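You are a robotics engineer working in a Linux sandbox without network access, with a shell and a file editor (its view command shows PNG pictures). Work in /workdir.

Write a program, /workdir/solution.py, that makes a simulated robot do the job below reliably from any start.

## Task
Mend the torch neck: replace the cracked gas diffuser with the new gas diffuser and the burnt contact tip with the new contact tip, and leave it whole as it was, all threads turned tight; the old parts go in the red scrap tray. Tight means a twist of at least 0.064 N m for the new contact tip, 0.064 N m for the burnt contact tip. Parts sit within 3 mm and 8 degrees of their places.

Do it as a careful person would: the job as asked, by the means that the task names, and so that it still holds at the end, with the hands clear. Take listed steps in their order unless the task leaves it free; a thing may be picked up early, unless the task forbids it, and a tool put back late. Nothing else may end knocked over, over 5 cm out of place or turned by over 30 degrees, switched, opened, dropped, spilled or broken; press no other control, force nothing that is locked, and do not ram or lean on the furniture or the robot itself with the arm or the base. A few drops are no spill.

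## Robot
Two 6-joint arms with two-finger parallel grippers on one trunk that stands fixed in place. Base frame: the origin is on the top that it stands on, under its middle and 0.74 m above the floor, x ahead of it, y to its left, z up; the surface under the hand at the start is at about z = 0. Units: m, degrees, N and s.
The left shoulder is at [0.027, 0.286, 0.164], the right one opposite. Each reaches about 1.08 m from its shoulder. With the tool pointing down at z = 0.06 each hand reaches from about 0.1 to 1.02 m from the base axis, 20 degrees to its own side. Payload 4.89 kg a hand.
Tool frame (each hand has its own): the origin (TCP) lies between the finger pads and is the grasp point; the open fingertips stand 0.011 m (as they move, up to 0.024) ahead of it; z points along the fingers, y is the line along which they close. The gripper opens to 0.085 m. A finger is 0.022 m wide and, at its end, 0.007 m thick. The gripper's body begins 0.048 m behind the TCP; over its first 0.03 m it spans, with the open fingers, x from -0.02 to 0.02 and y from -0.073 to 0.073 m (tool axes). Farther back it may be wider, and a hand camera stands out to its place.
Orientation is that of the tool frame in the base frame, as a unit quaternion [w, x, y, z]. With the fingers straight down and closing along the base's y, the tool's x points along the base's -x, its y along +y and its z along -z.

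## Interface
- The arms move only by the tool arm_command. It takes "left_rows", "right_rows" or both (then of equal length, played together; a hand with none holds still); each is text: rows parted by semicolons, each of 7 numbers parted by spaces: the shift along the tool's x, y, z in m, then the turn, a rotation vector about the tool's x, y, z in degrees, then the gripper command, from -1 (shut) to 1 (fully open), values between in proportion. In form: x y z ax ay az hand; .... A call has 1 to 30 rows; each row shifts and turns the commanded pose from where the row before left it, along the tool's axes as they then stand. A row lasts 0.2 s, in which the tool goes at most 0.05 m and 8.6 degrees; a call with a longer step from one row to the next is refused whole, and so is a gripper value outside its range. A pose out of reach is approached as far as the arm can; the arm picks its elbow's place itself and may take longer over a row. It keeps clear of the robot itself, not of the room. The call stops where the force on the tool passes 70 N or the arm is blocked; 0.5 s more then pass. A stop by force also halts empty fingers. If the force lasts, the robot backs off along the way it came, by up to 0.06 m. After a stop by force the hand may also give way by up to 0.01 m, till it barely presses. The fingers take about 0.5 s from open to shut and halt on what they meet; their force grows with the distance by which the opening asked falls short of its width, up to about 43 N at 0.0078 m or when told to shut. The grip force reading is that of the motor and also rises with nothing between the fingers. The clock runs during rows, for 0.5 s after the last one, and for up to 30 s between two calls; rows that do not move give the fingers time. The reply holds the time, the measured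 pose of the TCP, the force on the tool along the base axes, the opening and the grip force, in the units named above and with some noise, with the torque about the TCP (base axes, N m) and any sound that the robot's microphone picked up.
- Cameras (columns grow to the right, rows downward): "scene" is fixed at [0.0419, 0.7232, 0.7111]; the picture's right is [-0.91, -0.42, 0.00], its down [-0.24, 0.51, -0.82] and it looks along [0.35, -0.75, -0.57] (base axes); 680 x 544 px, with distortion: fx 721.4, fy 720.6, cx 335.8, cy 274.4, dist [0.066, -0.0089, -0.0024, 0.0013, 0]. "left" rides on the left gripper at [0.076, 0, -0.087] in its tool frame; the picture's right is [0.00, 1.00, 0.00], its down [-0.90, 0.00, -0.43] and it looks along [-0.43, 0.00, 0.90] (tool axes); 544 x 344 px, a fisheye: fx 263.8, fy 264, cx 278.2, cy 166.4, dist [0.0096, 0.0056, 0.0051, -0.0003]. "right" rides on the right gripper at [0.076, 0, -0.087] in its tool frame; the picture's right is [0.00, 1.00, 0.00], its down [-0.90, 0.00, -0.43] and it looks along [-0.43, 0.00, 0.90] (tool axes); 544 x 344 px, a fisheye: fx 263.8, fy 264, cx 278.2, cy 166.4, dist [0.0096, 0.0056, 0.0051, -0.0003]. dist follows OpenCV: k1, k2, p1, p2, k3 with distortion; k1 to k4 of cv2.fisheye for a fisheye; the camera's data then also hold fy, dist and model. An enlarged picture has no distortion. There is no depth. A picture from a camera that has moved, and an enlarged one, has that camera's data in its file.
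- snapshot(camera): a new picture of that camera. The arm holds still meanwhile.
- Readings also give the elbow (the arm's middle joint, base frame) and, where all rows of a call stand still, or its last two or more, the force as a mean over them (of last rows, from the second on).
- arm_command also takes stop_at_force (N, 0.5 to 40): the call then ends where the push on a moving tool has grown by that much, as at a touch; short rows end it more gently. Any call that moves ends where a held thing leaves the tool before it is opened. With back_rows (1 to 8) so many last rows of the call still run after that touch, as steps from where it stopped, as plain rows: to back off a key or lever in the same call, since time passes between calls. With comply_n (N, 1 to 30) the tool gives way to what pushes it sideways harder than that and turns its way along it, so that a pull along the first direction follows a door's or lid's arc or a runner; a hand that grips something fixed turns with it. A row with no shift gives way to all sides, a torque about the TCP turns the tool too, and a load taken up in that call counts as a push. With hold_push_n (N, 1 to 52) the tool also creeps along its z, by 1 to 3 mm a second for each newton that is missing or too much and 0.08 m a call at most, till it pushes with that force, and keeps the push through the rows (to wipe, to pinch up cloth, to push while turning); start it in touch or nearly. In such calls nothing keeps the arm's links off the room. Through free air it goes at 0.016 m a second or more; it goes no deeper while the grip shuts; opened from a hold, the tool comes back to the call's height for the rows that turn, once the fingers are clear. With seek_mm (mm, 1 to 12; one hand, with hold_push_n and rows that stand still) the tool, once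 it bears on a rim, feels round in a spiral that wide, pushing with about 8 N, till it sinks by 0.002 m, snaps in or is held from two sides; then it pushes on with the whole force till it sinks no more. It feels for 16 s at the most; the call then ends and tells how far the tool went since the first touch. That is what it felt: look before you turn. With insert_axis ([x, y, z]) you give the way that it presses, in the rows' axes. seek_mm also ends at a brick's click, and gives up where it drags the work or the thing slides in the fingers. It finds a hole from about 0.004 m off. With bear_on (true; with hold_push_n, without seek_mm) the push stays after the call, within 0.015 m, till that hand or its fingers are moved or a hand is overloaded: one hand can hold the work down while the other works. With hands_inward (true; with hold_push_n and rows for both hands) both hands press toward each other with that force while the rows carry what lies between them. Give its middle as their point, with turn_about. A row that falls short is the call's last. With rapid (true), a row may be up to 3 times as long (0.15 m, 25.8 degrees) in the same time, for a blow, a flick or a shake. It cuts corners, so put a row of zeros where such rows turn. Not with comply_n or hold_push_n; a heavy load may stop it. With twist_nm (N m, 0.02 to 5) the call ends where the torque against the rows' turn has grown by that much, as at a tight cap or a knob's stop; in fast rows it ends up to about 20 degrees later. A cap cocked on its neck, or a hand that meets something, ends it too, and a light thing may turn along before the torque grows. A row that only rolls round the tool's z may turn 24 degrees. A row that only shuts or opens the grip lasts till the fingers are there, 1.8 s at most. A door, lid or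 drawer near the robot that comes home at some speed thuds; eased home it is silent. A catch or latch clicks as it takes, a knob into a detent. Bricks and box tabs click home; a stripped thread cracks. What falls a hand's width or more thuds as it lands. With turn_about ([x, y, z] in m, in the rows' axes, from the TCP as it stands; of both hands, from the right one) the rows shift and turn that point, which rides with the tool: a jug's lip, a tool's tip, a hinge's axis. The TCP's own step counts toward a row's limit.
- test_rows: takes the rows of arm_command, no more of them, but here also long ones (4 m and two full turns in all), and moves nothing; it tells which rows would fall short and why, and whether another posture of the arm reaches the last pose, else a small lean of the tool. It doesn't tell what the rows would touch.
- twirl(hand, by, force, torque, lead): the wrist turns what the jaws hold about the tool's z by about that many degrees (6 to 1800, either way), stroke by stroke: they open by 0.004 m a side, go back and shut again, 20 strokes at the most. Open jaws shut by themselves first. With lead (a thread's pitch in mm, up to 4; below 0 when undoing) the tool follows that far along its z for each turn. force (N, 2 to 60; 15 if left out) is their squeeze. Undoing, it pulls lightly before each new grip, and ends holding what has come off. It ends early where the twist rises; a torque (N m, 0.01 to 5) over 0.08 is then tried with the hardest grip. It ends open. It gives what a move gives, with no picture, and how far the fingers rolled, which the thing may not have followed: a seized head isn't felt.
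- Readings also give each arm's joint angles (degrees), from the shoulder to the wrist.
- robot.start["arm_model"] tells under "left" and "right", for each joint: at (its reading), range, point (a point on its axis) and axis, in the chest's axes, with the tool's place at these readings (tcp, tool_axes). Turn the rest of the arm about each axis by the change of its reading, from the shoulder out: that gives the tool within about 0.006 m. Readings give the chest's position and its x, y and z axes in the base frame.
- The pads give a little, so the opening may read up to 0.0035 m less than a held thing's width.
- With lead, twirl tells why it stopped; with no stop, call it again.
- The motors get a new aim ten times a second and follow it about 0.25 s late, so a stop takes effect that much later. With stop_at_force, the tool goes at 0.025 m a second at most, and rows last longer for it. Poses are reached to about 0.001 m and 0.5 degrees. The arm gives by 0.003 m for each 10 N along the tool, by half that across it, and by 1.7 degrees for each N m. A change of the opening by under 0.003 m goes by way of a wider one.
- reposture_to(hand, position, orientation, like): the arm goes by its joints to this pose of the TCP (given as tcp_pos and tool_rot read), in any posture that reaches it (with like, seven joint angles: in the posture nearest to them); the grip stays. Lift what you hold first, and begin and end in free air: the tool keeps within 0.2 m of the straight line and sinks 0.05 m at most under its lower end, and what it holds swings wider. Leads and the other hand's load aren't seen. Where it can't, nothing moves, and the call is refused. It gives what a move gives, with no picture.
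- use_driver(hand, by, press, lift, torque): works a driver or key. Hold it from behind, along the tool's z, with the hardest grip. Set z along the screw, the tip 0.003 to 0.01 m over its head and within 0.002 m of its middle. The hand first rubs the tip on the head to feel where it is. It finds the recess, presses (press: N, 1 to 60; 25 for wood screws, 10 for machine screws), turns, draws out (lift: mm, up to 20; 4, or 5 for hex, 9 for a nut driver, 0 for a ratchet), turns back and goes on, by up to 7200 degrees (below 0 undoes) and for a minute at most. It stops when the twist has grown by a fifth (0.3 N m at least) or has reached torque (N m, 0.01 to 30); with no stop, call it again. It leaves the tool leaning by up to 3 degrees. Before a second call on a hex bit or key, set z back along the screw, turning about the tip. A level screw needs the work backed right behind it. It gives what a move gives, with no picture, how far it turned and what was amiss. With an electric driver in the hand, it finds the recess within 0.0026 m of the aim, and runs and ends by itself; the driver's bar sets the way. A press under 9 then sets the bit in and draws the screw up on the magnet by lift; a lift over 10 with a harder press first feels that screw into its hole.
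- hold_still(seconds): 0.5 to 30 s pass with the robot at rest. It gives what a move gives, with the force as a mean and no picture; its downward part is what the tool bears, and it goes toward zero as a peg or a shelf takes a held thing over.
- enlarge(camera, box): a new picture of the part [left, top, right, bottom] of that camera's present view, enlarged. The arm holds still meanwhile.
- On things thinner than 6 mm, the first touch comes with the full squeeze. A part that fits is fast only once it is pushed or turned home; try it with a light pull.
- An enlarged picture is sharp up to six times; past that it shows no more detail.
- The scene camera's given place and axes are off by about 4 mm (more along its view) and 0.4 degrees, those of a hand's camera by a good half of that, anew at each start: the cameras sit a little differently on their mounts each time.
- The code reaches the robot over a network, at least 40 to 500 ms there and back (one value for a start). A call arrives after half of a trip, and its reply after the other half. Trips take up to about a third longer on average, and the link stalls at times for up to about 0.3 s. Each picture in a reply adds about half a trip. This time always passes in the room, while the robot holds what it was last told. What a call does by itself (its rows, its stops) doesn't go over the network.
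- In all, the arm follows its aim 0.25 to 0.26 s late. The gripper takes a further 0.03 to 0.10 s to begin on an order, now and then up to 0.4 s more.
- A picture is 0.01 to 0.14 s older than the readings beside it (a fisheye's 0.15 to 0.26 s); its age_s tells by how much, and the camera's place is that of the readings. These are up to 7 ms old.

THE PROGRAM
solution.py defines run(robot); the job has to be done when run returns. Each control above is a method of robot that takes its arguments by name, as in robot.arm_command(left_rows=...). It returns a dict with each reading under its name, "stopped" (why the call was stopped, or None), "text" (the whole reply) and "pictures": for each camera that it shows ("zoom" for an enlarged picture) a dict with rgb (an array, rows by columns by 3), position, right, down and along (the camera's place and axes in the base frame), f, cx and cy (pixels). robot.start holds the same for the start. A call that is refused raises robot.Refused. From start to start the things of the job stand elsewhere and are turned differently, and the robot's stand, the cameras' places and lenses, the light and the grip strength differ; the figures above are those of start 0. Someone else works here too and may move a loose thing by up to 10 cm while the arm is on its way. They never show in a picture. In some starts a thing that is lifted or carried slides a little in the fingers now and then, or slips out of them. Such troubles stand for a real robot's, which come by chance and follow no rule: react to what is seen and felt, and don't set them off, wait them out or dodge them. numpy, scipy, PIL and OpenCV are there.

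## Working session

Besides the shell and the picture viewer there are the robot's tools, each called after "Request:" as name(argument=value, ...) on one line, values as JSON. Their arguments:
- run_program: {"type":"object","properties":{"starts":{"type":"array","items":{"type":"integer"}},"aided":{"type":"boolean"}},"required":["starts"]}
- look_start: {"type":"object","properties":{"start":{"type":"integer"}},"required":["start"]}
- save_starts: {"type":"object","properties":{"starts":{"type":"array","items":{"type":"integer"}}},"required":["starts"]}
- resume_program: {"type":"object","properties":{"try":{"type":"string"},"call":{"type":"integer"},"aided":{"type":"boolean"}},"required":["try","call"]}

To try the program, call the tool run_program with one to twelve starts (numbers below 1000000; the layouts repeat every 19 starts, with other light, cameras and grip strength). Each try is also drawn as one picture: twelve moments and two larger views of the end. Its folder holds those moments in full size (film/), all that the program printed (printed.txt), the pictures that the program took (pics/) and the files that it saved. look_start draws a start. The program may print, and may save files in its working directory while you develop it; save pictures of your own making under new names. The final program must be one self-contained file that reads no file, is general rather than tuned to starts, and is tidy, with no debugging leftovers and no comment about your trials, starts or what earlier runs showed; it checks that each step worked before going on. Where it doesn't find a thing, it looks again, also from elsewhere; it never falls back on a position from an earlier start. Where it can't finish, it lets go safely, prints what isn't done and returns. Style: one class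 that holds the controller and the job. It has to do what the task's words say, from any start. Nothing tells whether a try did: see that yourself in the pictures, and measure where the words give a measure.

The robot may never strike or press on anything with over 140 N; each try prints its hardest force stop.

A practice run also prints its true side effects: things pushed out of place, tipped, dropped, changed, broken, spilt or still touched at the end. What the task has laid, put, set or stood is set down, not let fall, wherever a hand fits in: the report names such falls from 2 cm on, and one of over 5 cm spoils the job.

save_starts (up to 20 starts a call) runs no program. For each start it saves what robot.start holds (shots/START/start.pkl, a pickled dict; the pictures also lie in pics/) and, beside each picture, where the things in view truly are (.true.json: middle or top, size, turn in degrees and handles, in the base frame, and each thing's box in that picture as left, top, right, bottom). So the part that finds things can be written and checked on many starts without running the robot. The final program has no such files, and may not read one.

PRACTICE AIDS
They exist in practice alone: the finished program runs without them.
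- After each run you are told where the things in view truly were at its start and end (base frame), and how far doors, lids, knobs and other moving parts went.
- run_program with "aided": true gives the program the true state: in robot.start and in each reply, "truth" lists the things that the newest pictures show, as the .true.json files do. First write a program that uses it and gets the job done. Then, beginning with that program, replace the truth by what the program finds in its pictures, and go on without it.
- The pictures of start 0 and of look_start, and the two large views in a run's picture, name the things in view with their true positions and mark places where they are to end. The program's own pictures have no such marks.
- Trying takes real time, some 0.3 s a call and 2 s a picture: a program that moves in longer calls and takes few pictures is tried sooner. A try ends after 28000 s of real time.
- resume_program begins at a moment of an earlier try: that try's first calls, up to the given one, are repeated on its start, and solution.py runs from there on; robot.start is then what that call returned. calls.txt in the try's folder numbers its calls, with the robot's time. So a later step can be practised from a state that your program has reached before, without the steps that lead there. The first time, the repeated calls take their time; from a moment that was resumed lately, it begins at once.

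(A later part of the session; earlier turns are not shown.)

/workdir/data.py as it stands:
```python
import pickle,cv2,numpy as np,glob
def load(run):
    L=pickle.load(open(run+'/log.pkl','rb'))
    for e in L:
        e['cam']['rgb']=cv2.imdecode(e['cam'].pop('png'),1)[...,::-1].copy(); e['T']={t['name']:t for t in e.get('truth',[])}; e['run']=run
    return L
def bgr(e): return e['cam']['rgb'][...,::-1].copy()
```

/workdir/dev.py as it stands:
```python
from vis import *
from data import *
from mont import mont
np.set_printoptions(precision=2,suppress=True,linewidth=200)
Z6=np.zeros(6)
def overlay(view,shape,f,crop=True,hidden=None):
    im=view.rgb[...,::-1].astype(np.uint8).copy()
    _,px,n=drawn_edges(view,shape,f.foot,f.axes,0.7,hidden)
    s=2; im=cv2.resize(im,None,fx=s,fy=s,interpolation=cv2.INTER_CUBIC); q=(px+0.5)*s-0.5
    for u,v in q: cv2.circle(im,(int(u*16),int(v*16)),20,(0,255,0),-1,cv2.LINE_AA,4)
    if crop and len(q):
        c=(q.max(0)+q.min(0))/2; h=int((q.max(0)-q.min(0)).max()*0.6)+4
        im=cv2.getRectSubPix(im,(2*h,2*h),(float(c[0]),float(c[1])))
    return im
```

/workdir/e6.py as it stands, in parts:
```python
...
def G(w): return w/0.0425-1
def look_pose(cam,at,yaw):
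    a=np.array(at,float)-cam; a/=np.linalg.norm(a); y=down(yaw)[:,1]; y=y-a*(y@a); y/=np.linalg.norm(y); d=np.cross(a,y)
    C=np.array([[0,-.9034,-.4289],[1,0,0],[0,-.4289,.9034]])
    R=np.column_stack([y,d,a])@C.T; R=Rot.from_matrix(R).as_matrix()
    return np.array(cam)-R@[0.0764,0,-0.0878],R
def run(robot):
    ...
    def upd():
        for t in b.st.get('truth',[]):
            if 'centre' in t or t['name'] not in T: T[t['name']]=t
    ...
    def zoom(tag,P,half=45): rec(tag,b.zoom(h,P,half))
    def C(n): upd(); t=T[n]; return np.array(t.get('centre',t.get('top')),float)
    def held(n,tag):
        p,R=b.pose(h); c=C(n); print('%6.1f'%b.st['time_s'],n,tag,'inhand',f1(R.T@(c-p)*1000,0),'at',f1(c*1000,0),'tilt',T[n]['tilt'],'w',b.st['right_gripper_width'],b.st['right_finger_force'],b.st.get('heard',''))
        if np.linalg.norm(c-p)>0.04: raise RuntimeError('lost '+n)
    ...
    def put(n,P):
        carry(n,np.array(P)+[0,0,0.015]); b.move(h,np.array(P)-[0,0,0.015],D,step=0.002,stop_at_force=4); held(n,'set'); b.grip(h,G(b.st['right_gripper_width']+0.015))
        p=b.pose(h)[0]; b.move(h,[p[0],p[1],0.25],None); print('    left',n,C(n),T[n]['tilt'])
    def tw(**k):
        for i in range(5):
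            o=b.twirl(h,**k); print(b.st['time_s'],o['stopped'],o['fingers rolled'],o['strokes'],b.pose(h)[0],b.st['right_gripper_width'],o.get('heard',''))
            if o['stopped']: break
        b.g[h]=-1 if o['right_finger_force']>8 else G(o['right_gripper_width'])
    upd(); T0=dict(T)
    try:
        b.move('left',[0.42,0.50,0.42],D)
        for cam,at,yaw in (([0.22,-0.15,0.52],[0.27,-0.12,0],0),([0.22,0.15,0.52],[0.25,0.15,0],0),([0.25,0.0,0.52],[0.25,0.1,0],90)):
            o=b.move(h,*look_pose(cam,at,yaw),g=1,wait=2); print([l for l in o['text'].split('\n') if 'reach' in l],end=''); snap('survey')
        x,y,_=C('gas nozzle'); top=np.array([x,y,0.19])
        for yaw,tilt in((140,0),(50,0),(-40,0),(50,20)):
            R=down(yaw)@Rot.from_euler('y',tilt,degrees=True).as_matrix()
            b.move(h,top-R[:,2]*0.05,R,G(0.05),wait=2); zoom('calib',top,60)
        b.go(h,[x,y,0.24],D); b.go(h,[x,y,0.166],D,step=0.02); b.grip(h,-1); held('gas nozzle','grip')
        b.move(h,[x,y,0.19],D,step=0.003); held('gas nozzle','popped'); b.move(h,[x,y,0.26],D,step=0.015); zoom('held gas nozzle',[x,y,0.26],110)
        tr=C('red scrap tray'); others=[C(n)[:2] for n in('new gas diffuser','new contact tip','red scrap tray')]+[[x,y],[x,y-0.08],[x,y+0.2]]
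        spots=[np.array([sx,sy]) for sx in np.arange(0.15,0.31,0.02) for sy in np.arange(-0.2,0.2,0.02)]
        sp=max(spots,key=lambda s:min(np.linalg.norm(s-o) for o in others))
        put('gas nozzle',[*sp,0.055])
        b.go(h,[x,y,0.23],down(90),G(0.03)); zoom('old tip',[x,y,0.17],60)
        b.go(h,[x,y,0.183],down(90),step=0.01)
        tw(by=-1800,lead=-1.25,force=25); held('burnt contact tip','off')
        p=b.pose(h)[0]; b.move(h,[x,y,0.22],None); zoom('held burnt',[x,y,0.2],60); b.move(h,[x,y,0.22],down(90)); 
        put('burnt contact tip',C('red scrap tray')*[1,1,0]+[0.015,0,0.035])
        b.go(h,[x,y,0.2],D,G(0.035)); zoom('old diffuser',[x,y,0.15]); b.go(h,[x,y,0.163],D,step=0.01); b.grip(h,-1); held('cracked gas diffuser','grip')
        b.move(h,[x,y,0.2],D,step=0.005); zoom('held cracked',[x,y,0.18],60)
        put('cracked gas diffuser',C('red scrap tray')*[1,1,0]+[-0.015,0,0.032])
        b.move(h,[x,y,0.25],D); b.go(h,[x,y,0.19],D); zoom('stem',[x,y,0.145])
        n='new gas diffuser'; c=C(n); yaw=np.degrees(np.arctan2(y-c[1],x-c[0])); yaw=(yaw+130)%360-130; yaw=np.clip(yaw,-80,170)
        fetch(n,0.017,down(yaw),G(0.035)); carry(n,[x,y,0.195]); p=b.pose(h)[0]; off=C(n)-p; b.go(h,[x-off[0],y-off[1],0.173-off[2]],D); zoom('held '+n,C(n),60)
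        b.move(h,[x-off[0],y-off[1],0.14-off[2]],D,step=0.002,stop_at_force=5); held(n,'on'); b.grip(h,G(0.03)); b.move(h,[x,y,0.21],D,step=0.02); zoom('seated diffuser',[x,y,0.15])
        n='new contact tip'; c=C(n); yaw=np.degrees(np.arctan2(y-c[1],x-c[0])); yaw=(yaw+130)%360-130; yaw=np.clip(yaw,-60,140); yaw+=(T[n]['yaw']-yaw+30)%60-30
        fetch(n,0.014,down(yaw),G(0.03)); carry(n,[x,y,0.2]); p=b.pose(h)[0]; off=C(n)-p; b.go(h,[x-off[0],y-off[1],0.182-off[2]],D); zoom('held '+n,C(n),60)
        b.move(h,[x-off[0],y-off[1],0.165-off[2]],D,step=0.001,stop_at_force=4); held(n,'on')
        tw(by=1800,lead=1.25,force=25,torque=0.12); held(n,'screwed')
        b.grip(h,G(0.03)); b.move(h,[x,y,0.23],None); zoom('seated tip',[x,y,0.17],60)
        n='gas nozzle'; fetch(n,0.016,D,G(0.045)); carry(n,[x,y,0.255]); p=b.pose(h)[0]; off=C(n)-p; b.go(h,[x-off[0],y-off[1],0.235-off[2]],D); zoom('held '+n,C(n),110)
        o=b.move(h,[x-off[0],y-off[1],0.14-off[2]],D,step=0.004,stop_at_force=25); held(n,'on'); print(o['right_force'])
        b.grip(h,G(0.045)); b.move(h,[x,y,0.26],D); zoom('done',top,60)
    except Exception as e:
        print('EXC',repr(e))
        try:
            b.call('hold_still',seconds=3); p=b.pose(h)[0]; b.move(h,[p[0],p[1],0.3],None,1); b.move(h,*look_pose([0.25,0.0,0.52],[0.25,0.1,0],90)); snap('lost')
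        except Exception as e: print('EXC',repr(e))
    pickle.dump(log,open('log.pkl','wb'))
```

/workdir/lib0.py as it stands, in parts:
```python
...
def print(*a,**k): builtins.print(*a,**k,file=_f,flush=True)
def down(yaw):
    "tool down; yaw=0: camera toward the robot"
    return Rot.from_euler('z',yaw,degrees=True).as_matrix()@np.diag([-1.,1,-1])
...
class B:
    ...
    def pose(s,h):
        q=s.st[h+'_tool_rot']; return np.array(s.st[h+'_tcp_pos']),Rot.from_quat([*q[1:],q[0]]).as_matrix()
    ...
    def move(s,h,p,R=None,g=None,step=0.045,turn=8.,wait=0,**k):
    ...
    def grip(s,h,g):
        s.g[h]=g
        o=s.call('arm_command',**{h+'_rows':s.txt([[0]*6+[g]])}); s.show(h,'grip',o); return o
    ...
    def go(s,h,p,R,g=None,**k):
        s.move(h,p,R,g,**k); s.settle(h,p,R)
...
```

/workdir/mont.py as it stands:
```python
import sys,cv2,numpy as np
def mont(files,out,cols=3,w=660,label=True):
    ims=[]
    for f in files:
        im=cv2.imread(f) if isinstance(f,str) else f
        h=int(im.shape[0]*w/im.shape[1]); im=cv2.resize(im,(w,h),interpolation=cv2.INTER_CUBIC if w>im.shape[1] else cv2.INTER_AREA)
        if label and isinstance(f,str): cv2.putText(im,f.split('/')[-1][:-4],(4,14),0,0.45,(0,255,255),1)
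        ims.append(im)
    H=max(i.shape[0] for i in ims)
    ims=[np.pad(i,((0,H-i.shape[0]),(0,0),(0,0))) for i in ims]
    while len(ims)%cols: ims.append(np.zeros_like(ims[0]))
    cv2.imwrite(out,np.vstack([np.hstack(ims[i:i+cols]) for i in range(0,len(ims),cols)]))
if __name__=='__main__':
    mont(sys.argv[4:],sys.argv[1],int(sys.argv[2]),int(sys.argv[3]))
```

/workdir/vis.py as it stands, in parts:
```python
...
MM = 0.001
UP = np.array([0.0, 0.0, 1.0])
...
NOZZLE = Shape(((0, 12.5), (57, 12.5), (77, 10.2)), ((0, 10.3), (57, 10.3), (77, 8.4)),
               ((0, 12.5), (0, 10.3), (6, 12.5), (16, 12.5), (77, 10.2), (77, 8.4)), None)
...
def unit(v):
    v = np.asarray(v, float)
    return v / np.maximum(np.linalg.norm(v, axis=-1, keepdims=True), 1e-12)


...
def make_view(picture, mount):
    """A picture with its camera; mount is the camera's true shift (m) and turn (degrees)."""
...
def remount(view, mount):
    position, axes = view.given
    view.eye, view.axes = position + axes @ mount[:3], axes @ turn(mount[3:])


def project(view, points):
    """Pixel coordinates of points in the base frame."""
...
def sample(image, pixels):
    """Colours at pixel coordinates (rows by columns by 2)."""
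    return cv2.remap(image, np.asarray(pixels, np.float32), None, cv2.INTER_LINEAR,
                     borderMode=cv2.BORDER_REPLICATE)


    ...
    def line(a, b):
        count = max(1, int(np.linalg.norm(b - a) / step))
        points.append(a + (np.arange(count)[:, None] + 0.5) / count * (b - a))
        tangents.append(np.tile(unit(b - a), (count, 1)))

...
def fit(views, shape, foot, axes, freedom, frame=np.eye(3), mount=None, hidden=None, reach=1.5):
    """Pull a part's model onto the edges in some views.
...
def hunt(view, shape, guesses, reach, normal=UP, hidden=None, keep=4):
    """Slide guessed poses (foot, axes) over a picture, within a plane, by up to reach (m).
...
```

View /workdir/pics/a.png

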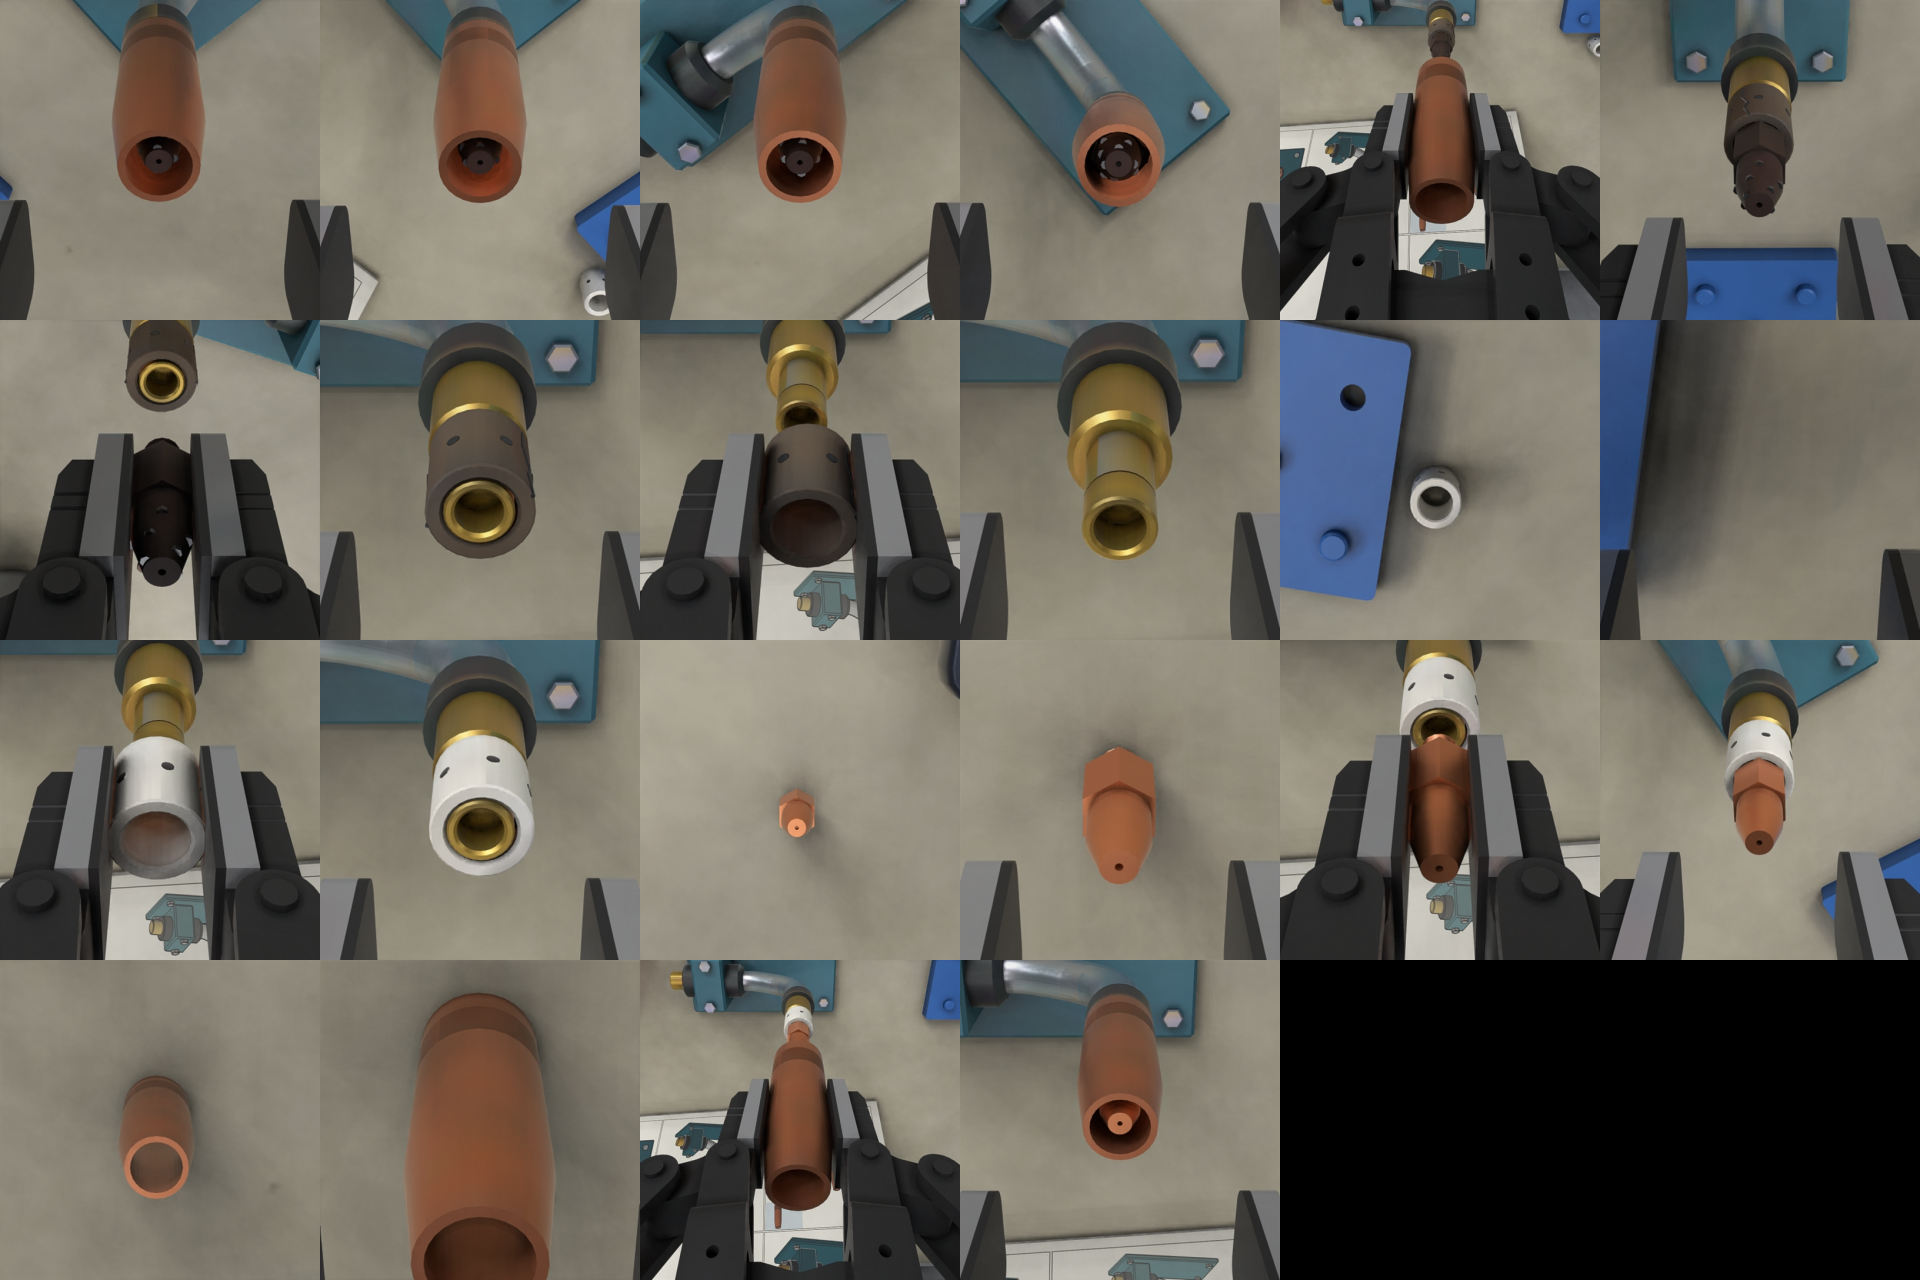

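```bash
cd /workdir; python3 - <<'E'
s=open('e6.py').read()
head=s[:s.index('    upd(); T0=dict(T)')]
body='''    upd(); T0=dict(T)
    def side(tag,P,half,yaws=(0,),el=10,d=0.2):
        P=np.array(P,float)
        for yaw in yaws:
            a=Rot.from_euler('z',yaw,degrees=True).apply([np.cos(np.radians(el)),0,-np.sin(np.radians(el))])
            p,R=look_pose(P-a*d,P,yaw)
            p0,R0=b.pose(h); b.move(h,[p0[0],p0[1],0.3],R0); b.move(h,[p[0],p[1],0.3],R); b.move(h,p,R,wait=2); zoom(tag,P,half); print(tag,b.pose(h)[0]-p)
            b.move(h,[p[0],p[1],0.3],R); b.move(h,[p[0],p[1],0.3],D)
    try:
        b.move('left',[0.42,0.50,0.42],D)
        x,y,_=C('gas nozzle'); top=np.array([x,y,0.19])
        b.move(h,[x,y,0.3],D,1)
        for yaw,tilt in((140,0),(50,0),(-40,0),(50,20)):
            R=down(yaw)@Rot.from_euler('y',tilt,degrees=True).as_matrix()
            b.move(h,top-R[:,2]*0.05,R,G(0.085),wait=2); zoom('calib',top,60)
        def tilted(tag,P,half,yaw=20,tilt=-45,d=0.045):
            P=np.array(P,float); R=down(yaw)@Rot.from_euler('y',tilt,degrees=True).as_matrix()
            p0,R0=b.pose(h); b.move(h,[p0[0],p0[1],0.28],R0,1); p=P-R[:,2]*d; b.move(h,[p[0],p[1],0.28],R); b.move(h,p,R,wait=2); zoom(tag,P,half); print(tag,b.pose(h)[0]-p,R[:,2])
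            b.move(h,[p[0],p[1],0.28],R); b.move(h,[p[0],p[1],0.28],D)
        tilted('side nozzle',[x,y,0.15],100,yaw=90,tilt=-50,d=0.06)
        b.go(h,[x,y,0.24],D); b.go(h,[x,y,0.166],D,step=0.02); b.grip(h,-1); held('gas nozzle','grip')
        b.move(h,[x,y,0.19],D,step=0.003); held('gas nozzle','popped'); b.move(h,[x,y,0.26],D,step=0.015)
        put('gas nozzle',[0.3,-0.15,0.055])
        tilted('side old',[x,y,0.15],90,yaw=90,tilt=-50,d=0.06)
        tilted('side new tip',C('new contact tip'),45,yaw=-10,tilt=-35,d=0.06)
        tilted('side new diffuser',C('new gas diffuser'),45,yaw=100,tilt=-35,d=0.06)
        b.go(h,[x,y,0.23],down(90),G(0.03)); zoom('old tip',[x,y,0.17],60)
        b.go(h,[x,y,0.183],down(90),step=0.01)
        tw(by=-1800,lead=-1.25,force=25); held('burnt contact tip','off')
        p=b.pose(h)[0]; b.move(h,[x,y,0.22],None); b.move(h,[x,y,0.22],down(90)); 
        put('burnt contact tip',C('red scrap tray')*[1,1,0]+[0.015,0,0.035])
        b.go(h,[x,y,0.2],D,G(0.035)); b.go(h,[x,y,0.163],D,step=0.01); b.grip(h,-1); held('cracked gas diffuser','grip')
        b.move(h,[x,y,0.2],D,step=0.005)
        put('cracked gas diffuser',C('red scrap tray')*[1,1,0]+[-0.015,0,0.032])
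        tilted('side stem',[x,y,0.135],60,yaw=90,tilt=-50,d=0.06)
    except Exception as e:
        print('EXC',repr(e))
    pickle.dump(log,open('log.pkl','wb'))
'''
open('e10.py','w').write(head+body)
E
python3 - <<'E'
import numpy as np
from scipy.spatial.transform import Rotation as Rot
D=np.diag([-1.,1,-1])
for t in (-50,50):
    R=D@Rot.from_euler('y',t,degrees=True).as_matrix(); print(t,R[:,2],R@[-.4289,0,.9034],R@[0.076,0,-0.087])
E
cat lib0.py e10.py > solution.py
```

```text
-50 [ 0.76604444  0.         -0.64278761] [ 0.96773616  0.         -0.25213786] [-0.11549772  0.         -0.00229686]
50 [-0.76604444  0.         -0.64278761] [-0.41635294  0.         -0.90925079] [0.01779401 0.         0.1141419 ]
```

```bash
cd /workdir; sed -i "s/45,yaw=-10,tilt=-35/45,yaw=45,tilt=-35/; s/45,yaw=100,tilt=-35,d=0.06/45,yaw=-70,tilt=-35,d=0.06/" e10.py; cat lib0.py e10.py > solution.py
```

```text
(no output)
```

Request:
run_program(starts=[0], aided=true)

```text
start 0: the program ran to its end; ended at 257 s after 95 calls; force stops 0; side effects: none; picture: runs/015_start0/film.png
truly, at the start (base frame, m): new gas diffuser middle [0.372, 0.123, 0.011], turned 70.0 degrees; new contact tip middle [0.192, -0.014, 0.019], turned -63.0 degrees; gas nozzle middle [0.275, 0.05, 0.152], turned -90.0 degrees; burnt contact tip middle [0.275, 0.05, 0.169], turned -90.0 degrees; red scrap tray top [0.175, -0.141, 0.004], turned -63.0 degrees; leaflet middle [0.576, 0.067, 0.133], turned -107.0 degrees
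truly, at the end (base frame, m): new gas diffuser middle [0.372, 0.123, 0.011], turned 70.0 degrees; new contact tip middle [0.192, -0.014, 0.019], turned -63.0 degrees; gas nozzle middle [0.3, -0.15, 0.039], turned -90.0 degrees; cracked gas diffuser middle [0.159, -0.14, 0.015], turned -90.0 degrees; burnt contact tip middle [0.191, -0.141, 0.023], turned 180.0 degrees; red scrap tray top [0.175, -0.141, 0.004], turned -63.0 degrees; red scrap tray middle [0.175, -0.141, 0.013], turned -63.0 degrees; leaflet middle [0.576, 0.067, 0.133], turned -107.0 degrees
```

```bash
cd /workdir; cat runs/015_start0/out.txt | cut -c1-150; cat > t2.py <<'E'
from dev import *
L=load('runs/015_start0')
print([e['tag'] for e in L])
ims=[bgr(e) for e in L if e['tag'].startswith('side')]+[bgr(L[3])]
mont(ims,'pics/a.png',3,640)
E
python3 t2.py
```

```text
side nozzle [-0.001   0.0011  0.0011] [ 0.      0.766  -0.6428]
   settled 1 [0.4 0.0 0.1]
   settled 3 [0.1 -0.1 -0.6]
  35.8 gas nozzle grip inhand [0 -0 15] at [275 50 151] tilt 0 w 0.0248 43.2 
  38.2 gas nozzle popped inhand [0 0 14] at [275 50 177] tilt 0 w 0.0248 42.7 pop
  40.6 gas nozzle up inhand [-0 0 15] at [274 50 246] tilt 0 w 0.0248 42.9 
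  42.9 gas nozzle over inhand [0 0 14] at [299 -150 247] tilt 0 w 0.0248 42.7 
  45.1 gas nozzle down inhand [-0 0 14] at [301 -150 56] tilt 0 w 0.0248 43.0 
  48.0 gas nozzle set inhand [-0 0 14] at [300 -150 39] tilt 0 w 0.0248 42.5 
    left gas nozzle [ 0.3   -0.15   0.039] 0
side old [0.0031 0.0011 0.002 ] [ 0.      0.766  -0.6428]
side new tip [0.0029 0.0008 0.0019] [ 0.4056  0.4056 -0.8192]
side new diffuser [0.0019 0.0002 0.0014] [ 0.1962 -0.539  -0.8192]
   settled 4 [-0.2 -0.2 0.0]
   settled 5 [0.0 0.3 0.1]
153.7 None -830.0 6 [0.2748 0.05   0.1867] 0.0193 
210.1 it has come off its thread and is still held -720.0 5 [0.2749 0.0499 0.1947] 0.0123 
 210.1 burnt contact tip off inhand [-0 -0 15] at [275 50 180] tilt 1 w 0.0123 43.2 
 215.2 burnt contact tip up inhand [0 1 16] at [275 50 233] tilt 1 w 0.0123 42.8 
 218.2 burnt contact tip over inhand [-1 0 16] at [191 -142 233] tilt 1 w 0.0123 42.9 
 220.3 burnt contact tip down inhand [0 -0 16] at [191 -140 33] tilt 1 w 0.0123 42.6 
 222.4 burnt contact tip set inhand [-1 0 16] at [191 -141 23] tilt 1 w 0.0123 42.6 
    left burnt contact tip [ 0.191 -0.141  0.023] 0
   settled 1 [0.0 0.4 0.4]
   settled 5 [0.1 0.5 -0.4]
 234.2 cracked gas diffuser grip inhand [0 -0 17] at [275 50 146] tilt 0 w 0.0187 42.8 
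 237.6 cracked gas diffuser up inhand [0 0 17] at [272 52 232] tilt 0 w 0.0187 42.9 
 240.0 cracked gas diffuser over inhand [1 -0 16] at [159 -142 233] tilt 0 w 0.0187 43.0 
 242.4 cracked gas diffuser down inhand [0 -0 16] at [160 -141 30] tilt 0 w 0.0187 43.3 
 244.8 cracked gas diffuser set inhand [1 0 17] at [159 -140 15] tilt 0 w 0.0187 42.9 
    left cracked gas diffuser [ 0.159 -0.14   0.015] 0
side stem [-0.0008 -0.0004 -0.0012] [ 0.      0.766  -0.6428]
['calib', 'calib', 'calib', 'calib', 'side nozzle', 'side old', 'side new tip', 'side new diffuser', 'old tip', 'side stem']
```

View /workdir/pics/a.png

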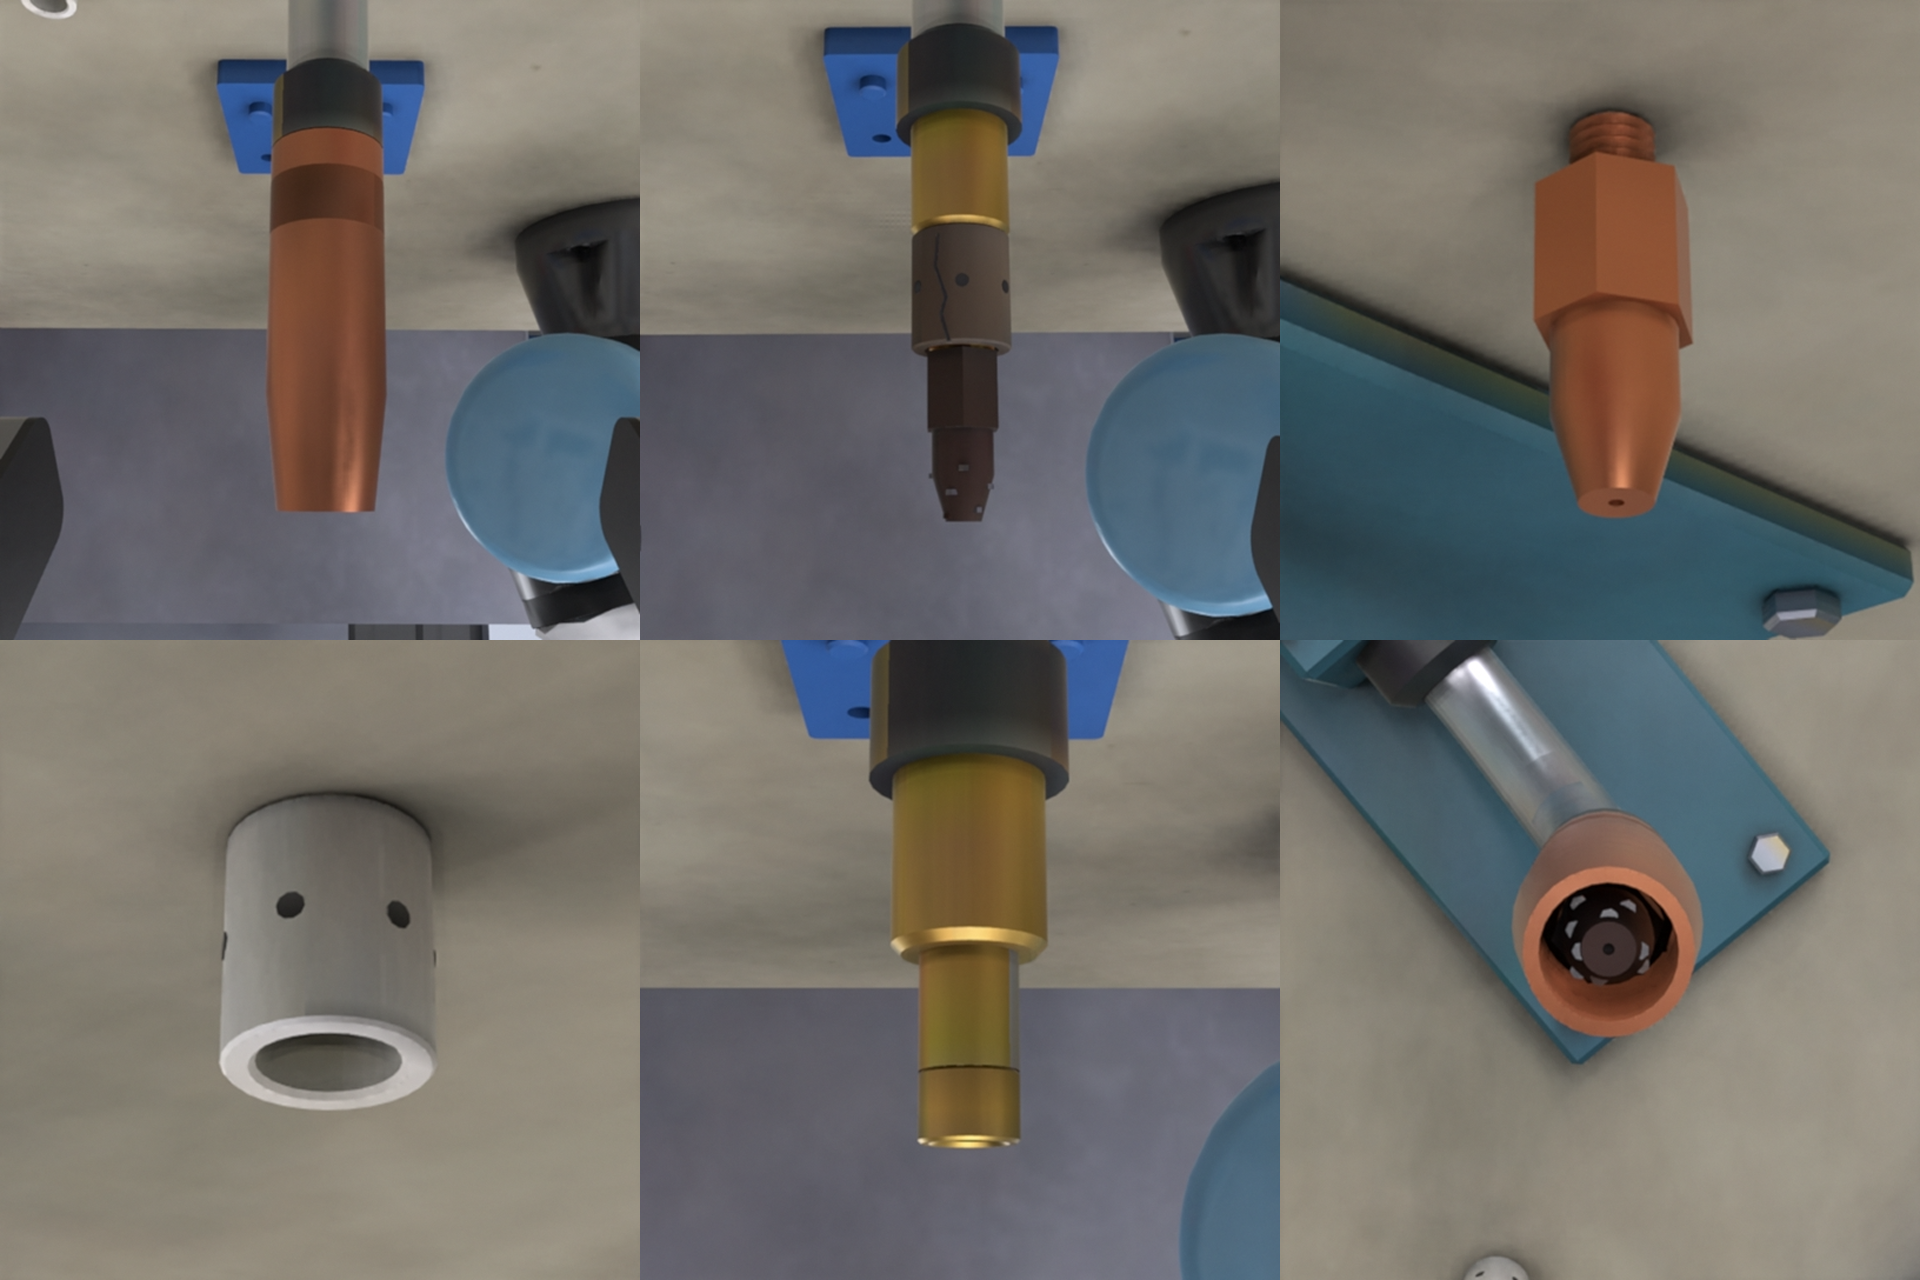

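```bash
cd /workdir; cat > t3.py <<'E'
from dev import *
from scipy.optimize import least_squares
L=load('runs/015_start0')
# rectify side views onto vertical plane through axis; scale 10 px/mm
def rect(e,mount,P,z0,z1,r=16,s=10):
    v=make_view(e['cam'],mount); d=v.eye-P; d[2]=0; t=unit(np.cross(UP,d))
    Z,X=np.meshgrid(np.arange(z1*s,z0*s,-1)/s,np.arange(-r*s,r*s)/s,indexing='ij')
    W=np.array([*P[:2],0])+X[...,None]*MM*t+Z[...,None]*MM*UP
    im=sample(v.rgb,project(v,W))[...,::-1].astype(np.uint8).copy()
    for z in range(int(z0),int(z1)):
        if z%5==0: cv2.line(im,(0,int((z1-z)*s)),(2*r*s,int((z1-z)*s)),(0,255,0),1); cv2.putText(im,str(z),(0,int((z1-z)*s)-2),0,0.4,(0,255,255))
    for x in range(-15,16,5): cv2.line(im,((x+r)*s,0),((x+r)*s,im.shape[0]),(0,255,0),1)
    return im
P=np.array([0.275,0.05,0.15])
c=[e for e in L if e['tag']=='calib']
V=[make_view(e['cam'],Z6) for e in c]
foot=np.array([.275,.05,.113]); px=[]; ims=[]
for v in V:
    g=hunt(v,NOZZLE,[(foot,np.eye(3))],0.008,normal=v.axes[:,2])
    f=fit([v],NOZZLE,*g[0],[3,3,3,.5,.5,.01],reach=1.0); px.append(project(v,f.foot+f.axes@[0,0,.077])); ims.append(overlay(v,NOZZLE,f)); print((f.foot-foot)*1000,f.support)
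def res(x):
    out=[]
    for v,p in zip(V,px):
        remount(v,x*[MM,MM,MM,1,1,1]); out+=list(project(v,foot+[0,0,.077])-p)
    return np.r_[out,x/[2,2,2,.25,.25,.25]]
r=least_squares(res,Z6); print(r.x,r.fun); m=r.x*[MM,MM,MM,1,1,1]
mont(ims,'pics/b.png',4,480)
T={e['tag']:e for e in L}
ims=[rect(T['side nozzle'],m,P,90,195),rect(T['side old'],m,P,90,195),rect(T['side stem'],m,P,90,195),rect(T['side new tip'],m,np.array([.192,-.014,0]),-10,42.5,8,20),rect(T['side new diffuser'],m,np.array([.372,.123,0]),-10,42.5,12,20)]
cv2.imwrite('pics/a.png',np.hstack(ims))
E
python3 t3.py
```

```text
[-0.58 -1.69 -2.33] 0.42721024983741707
[-0.57 -1.28 -2.36] 0.44517438426002215
[-0.73 -0.61 -2.33] 0.4544362648146944
[-1.49 -1.88 -1.98] 0.5501097098302573
[-0.4   0.55 -1.08 -0.02  0.02  0.02] [-8.43 -2.06  0.87  2.4   6.3  -5.45  1.28  5.12 -0.2   0.28 -0.54 -0.08  0.08  0.09]
```

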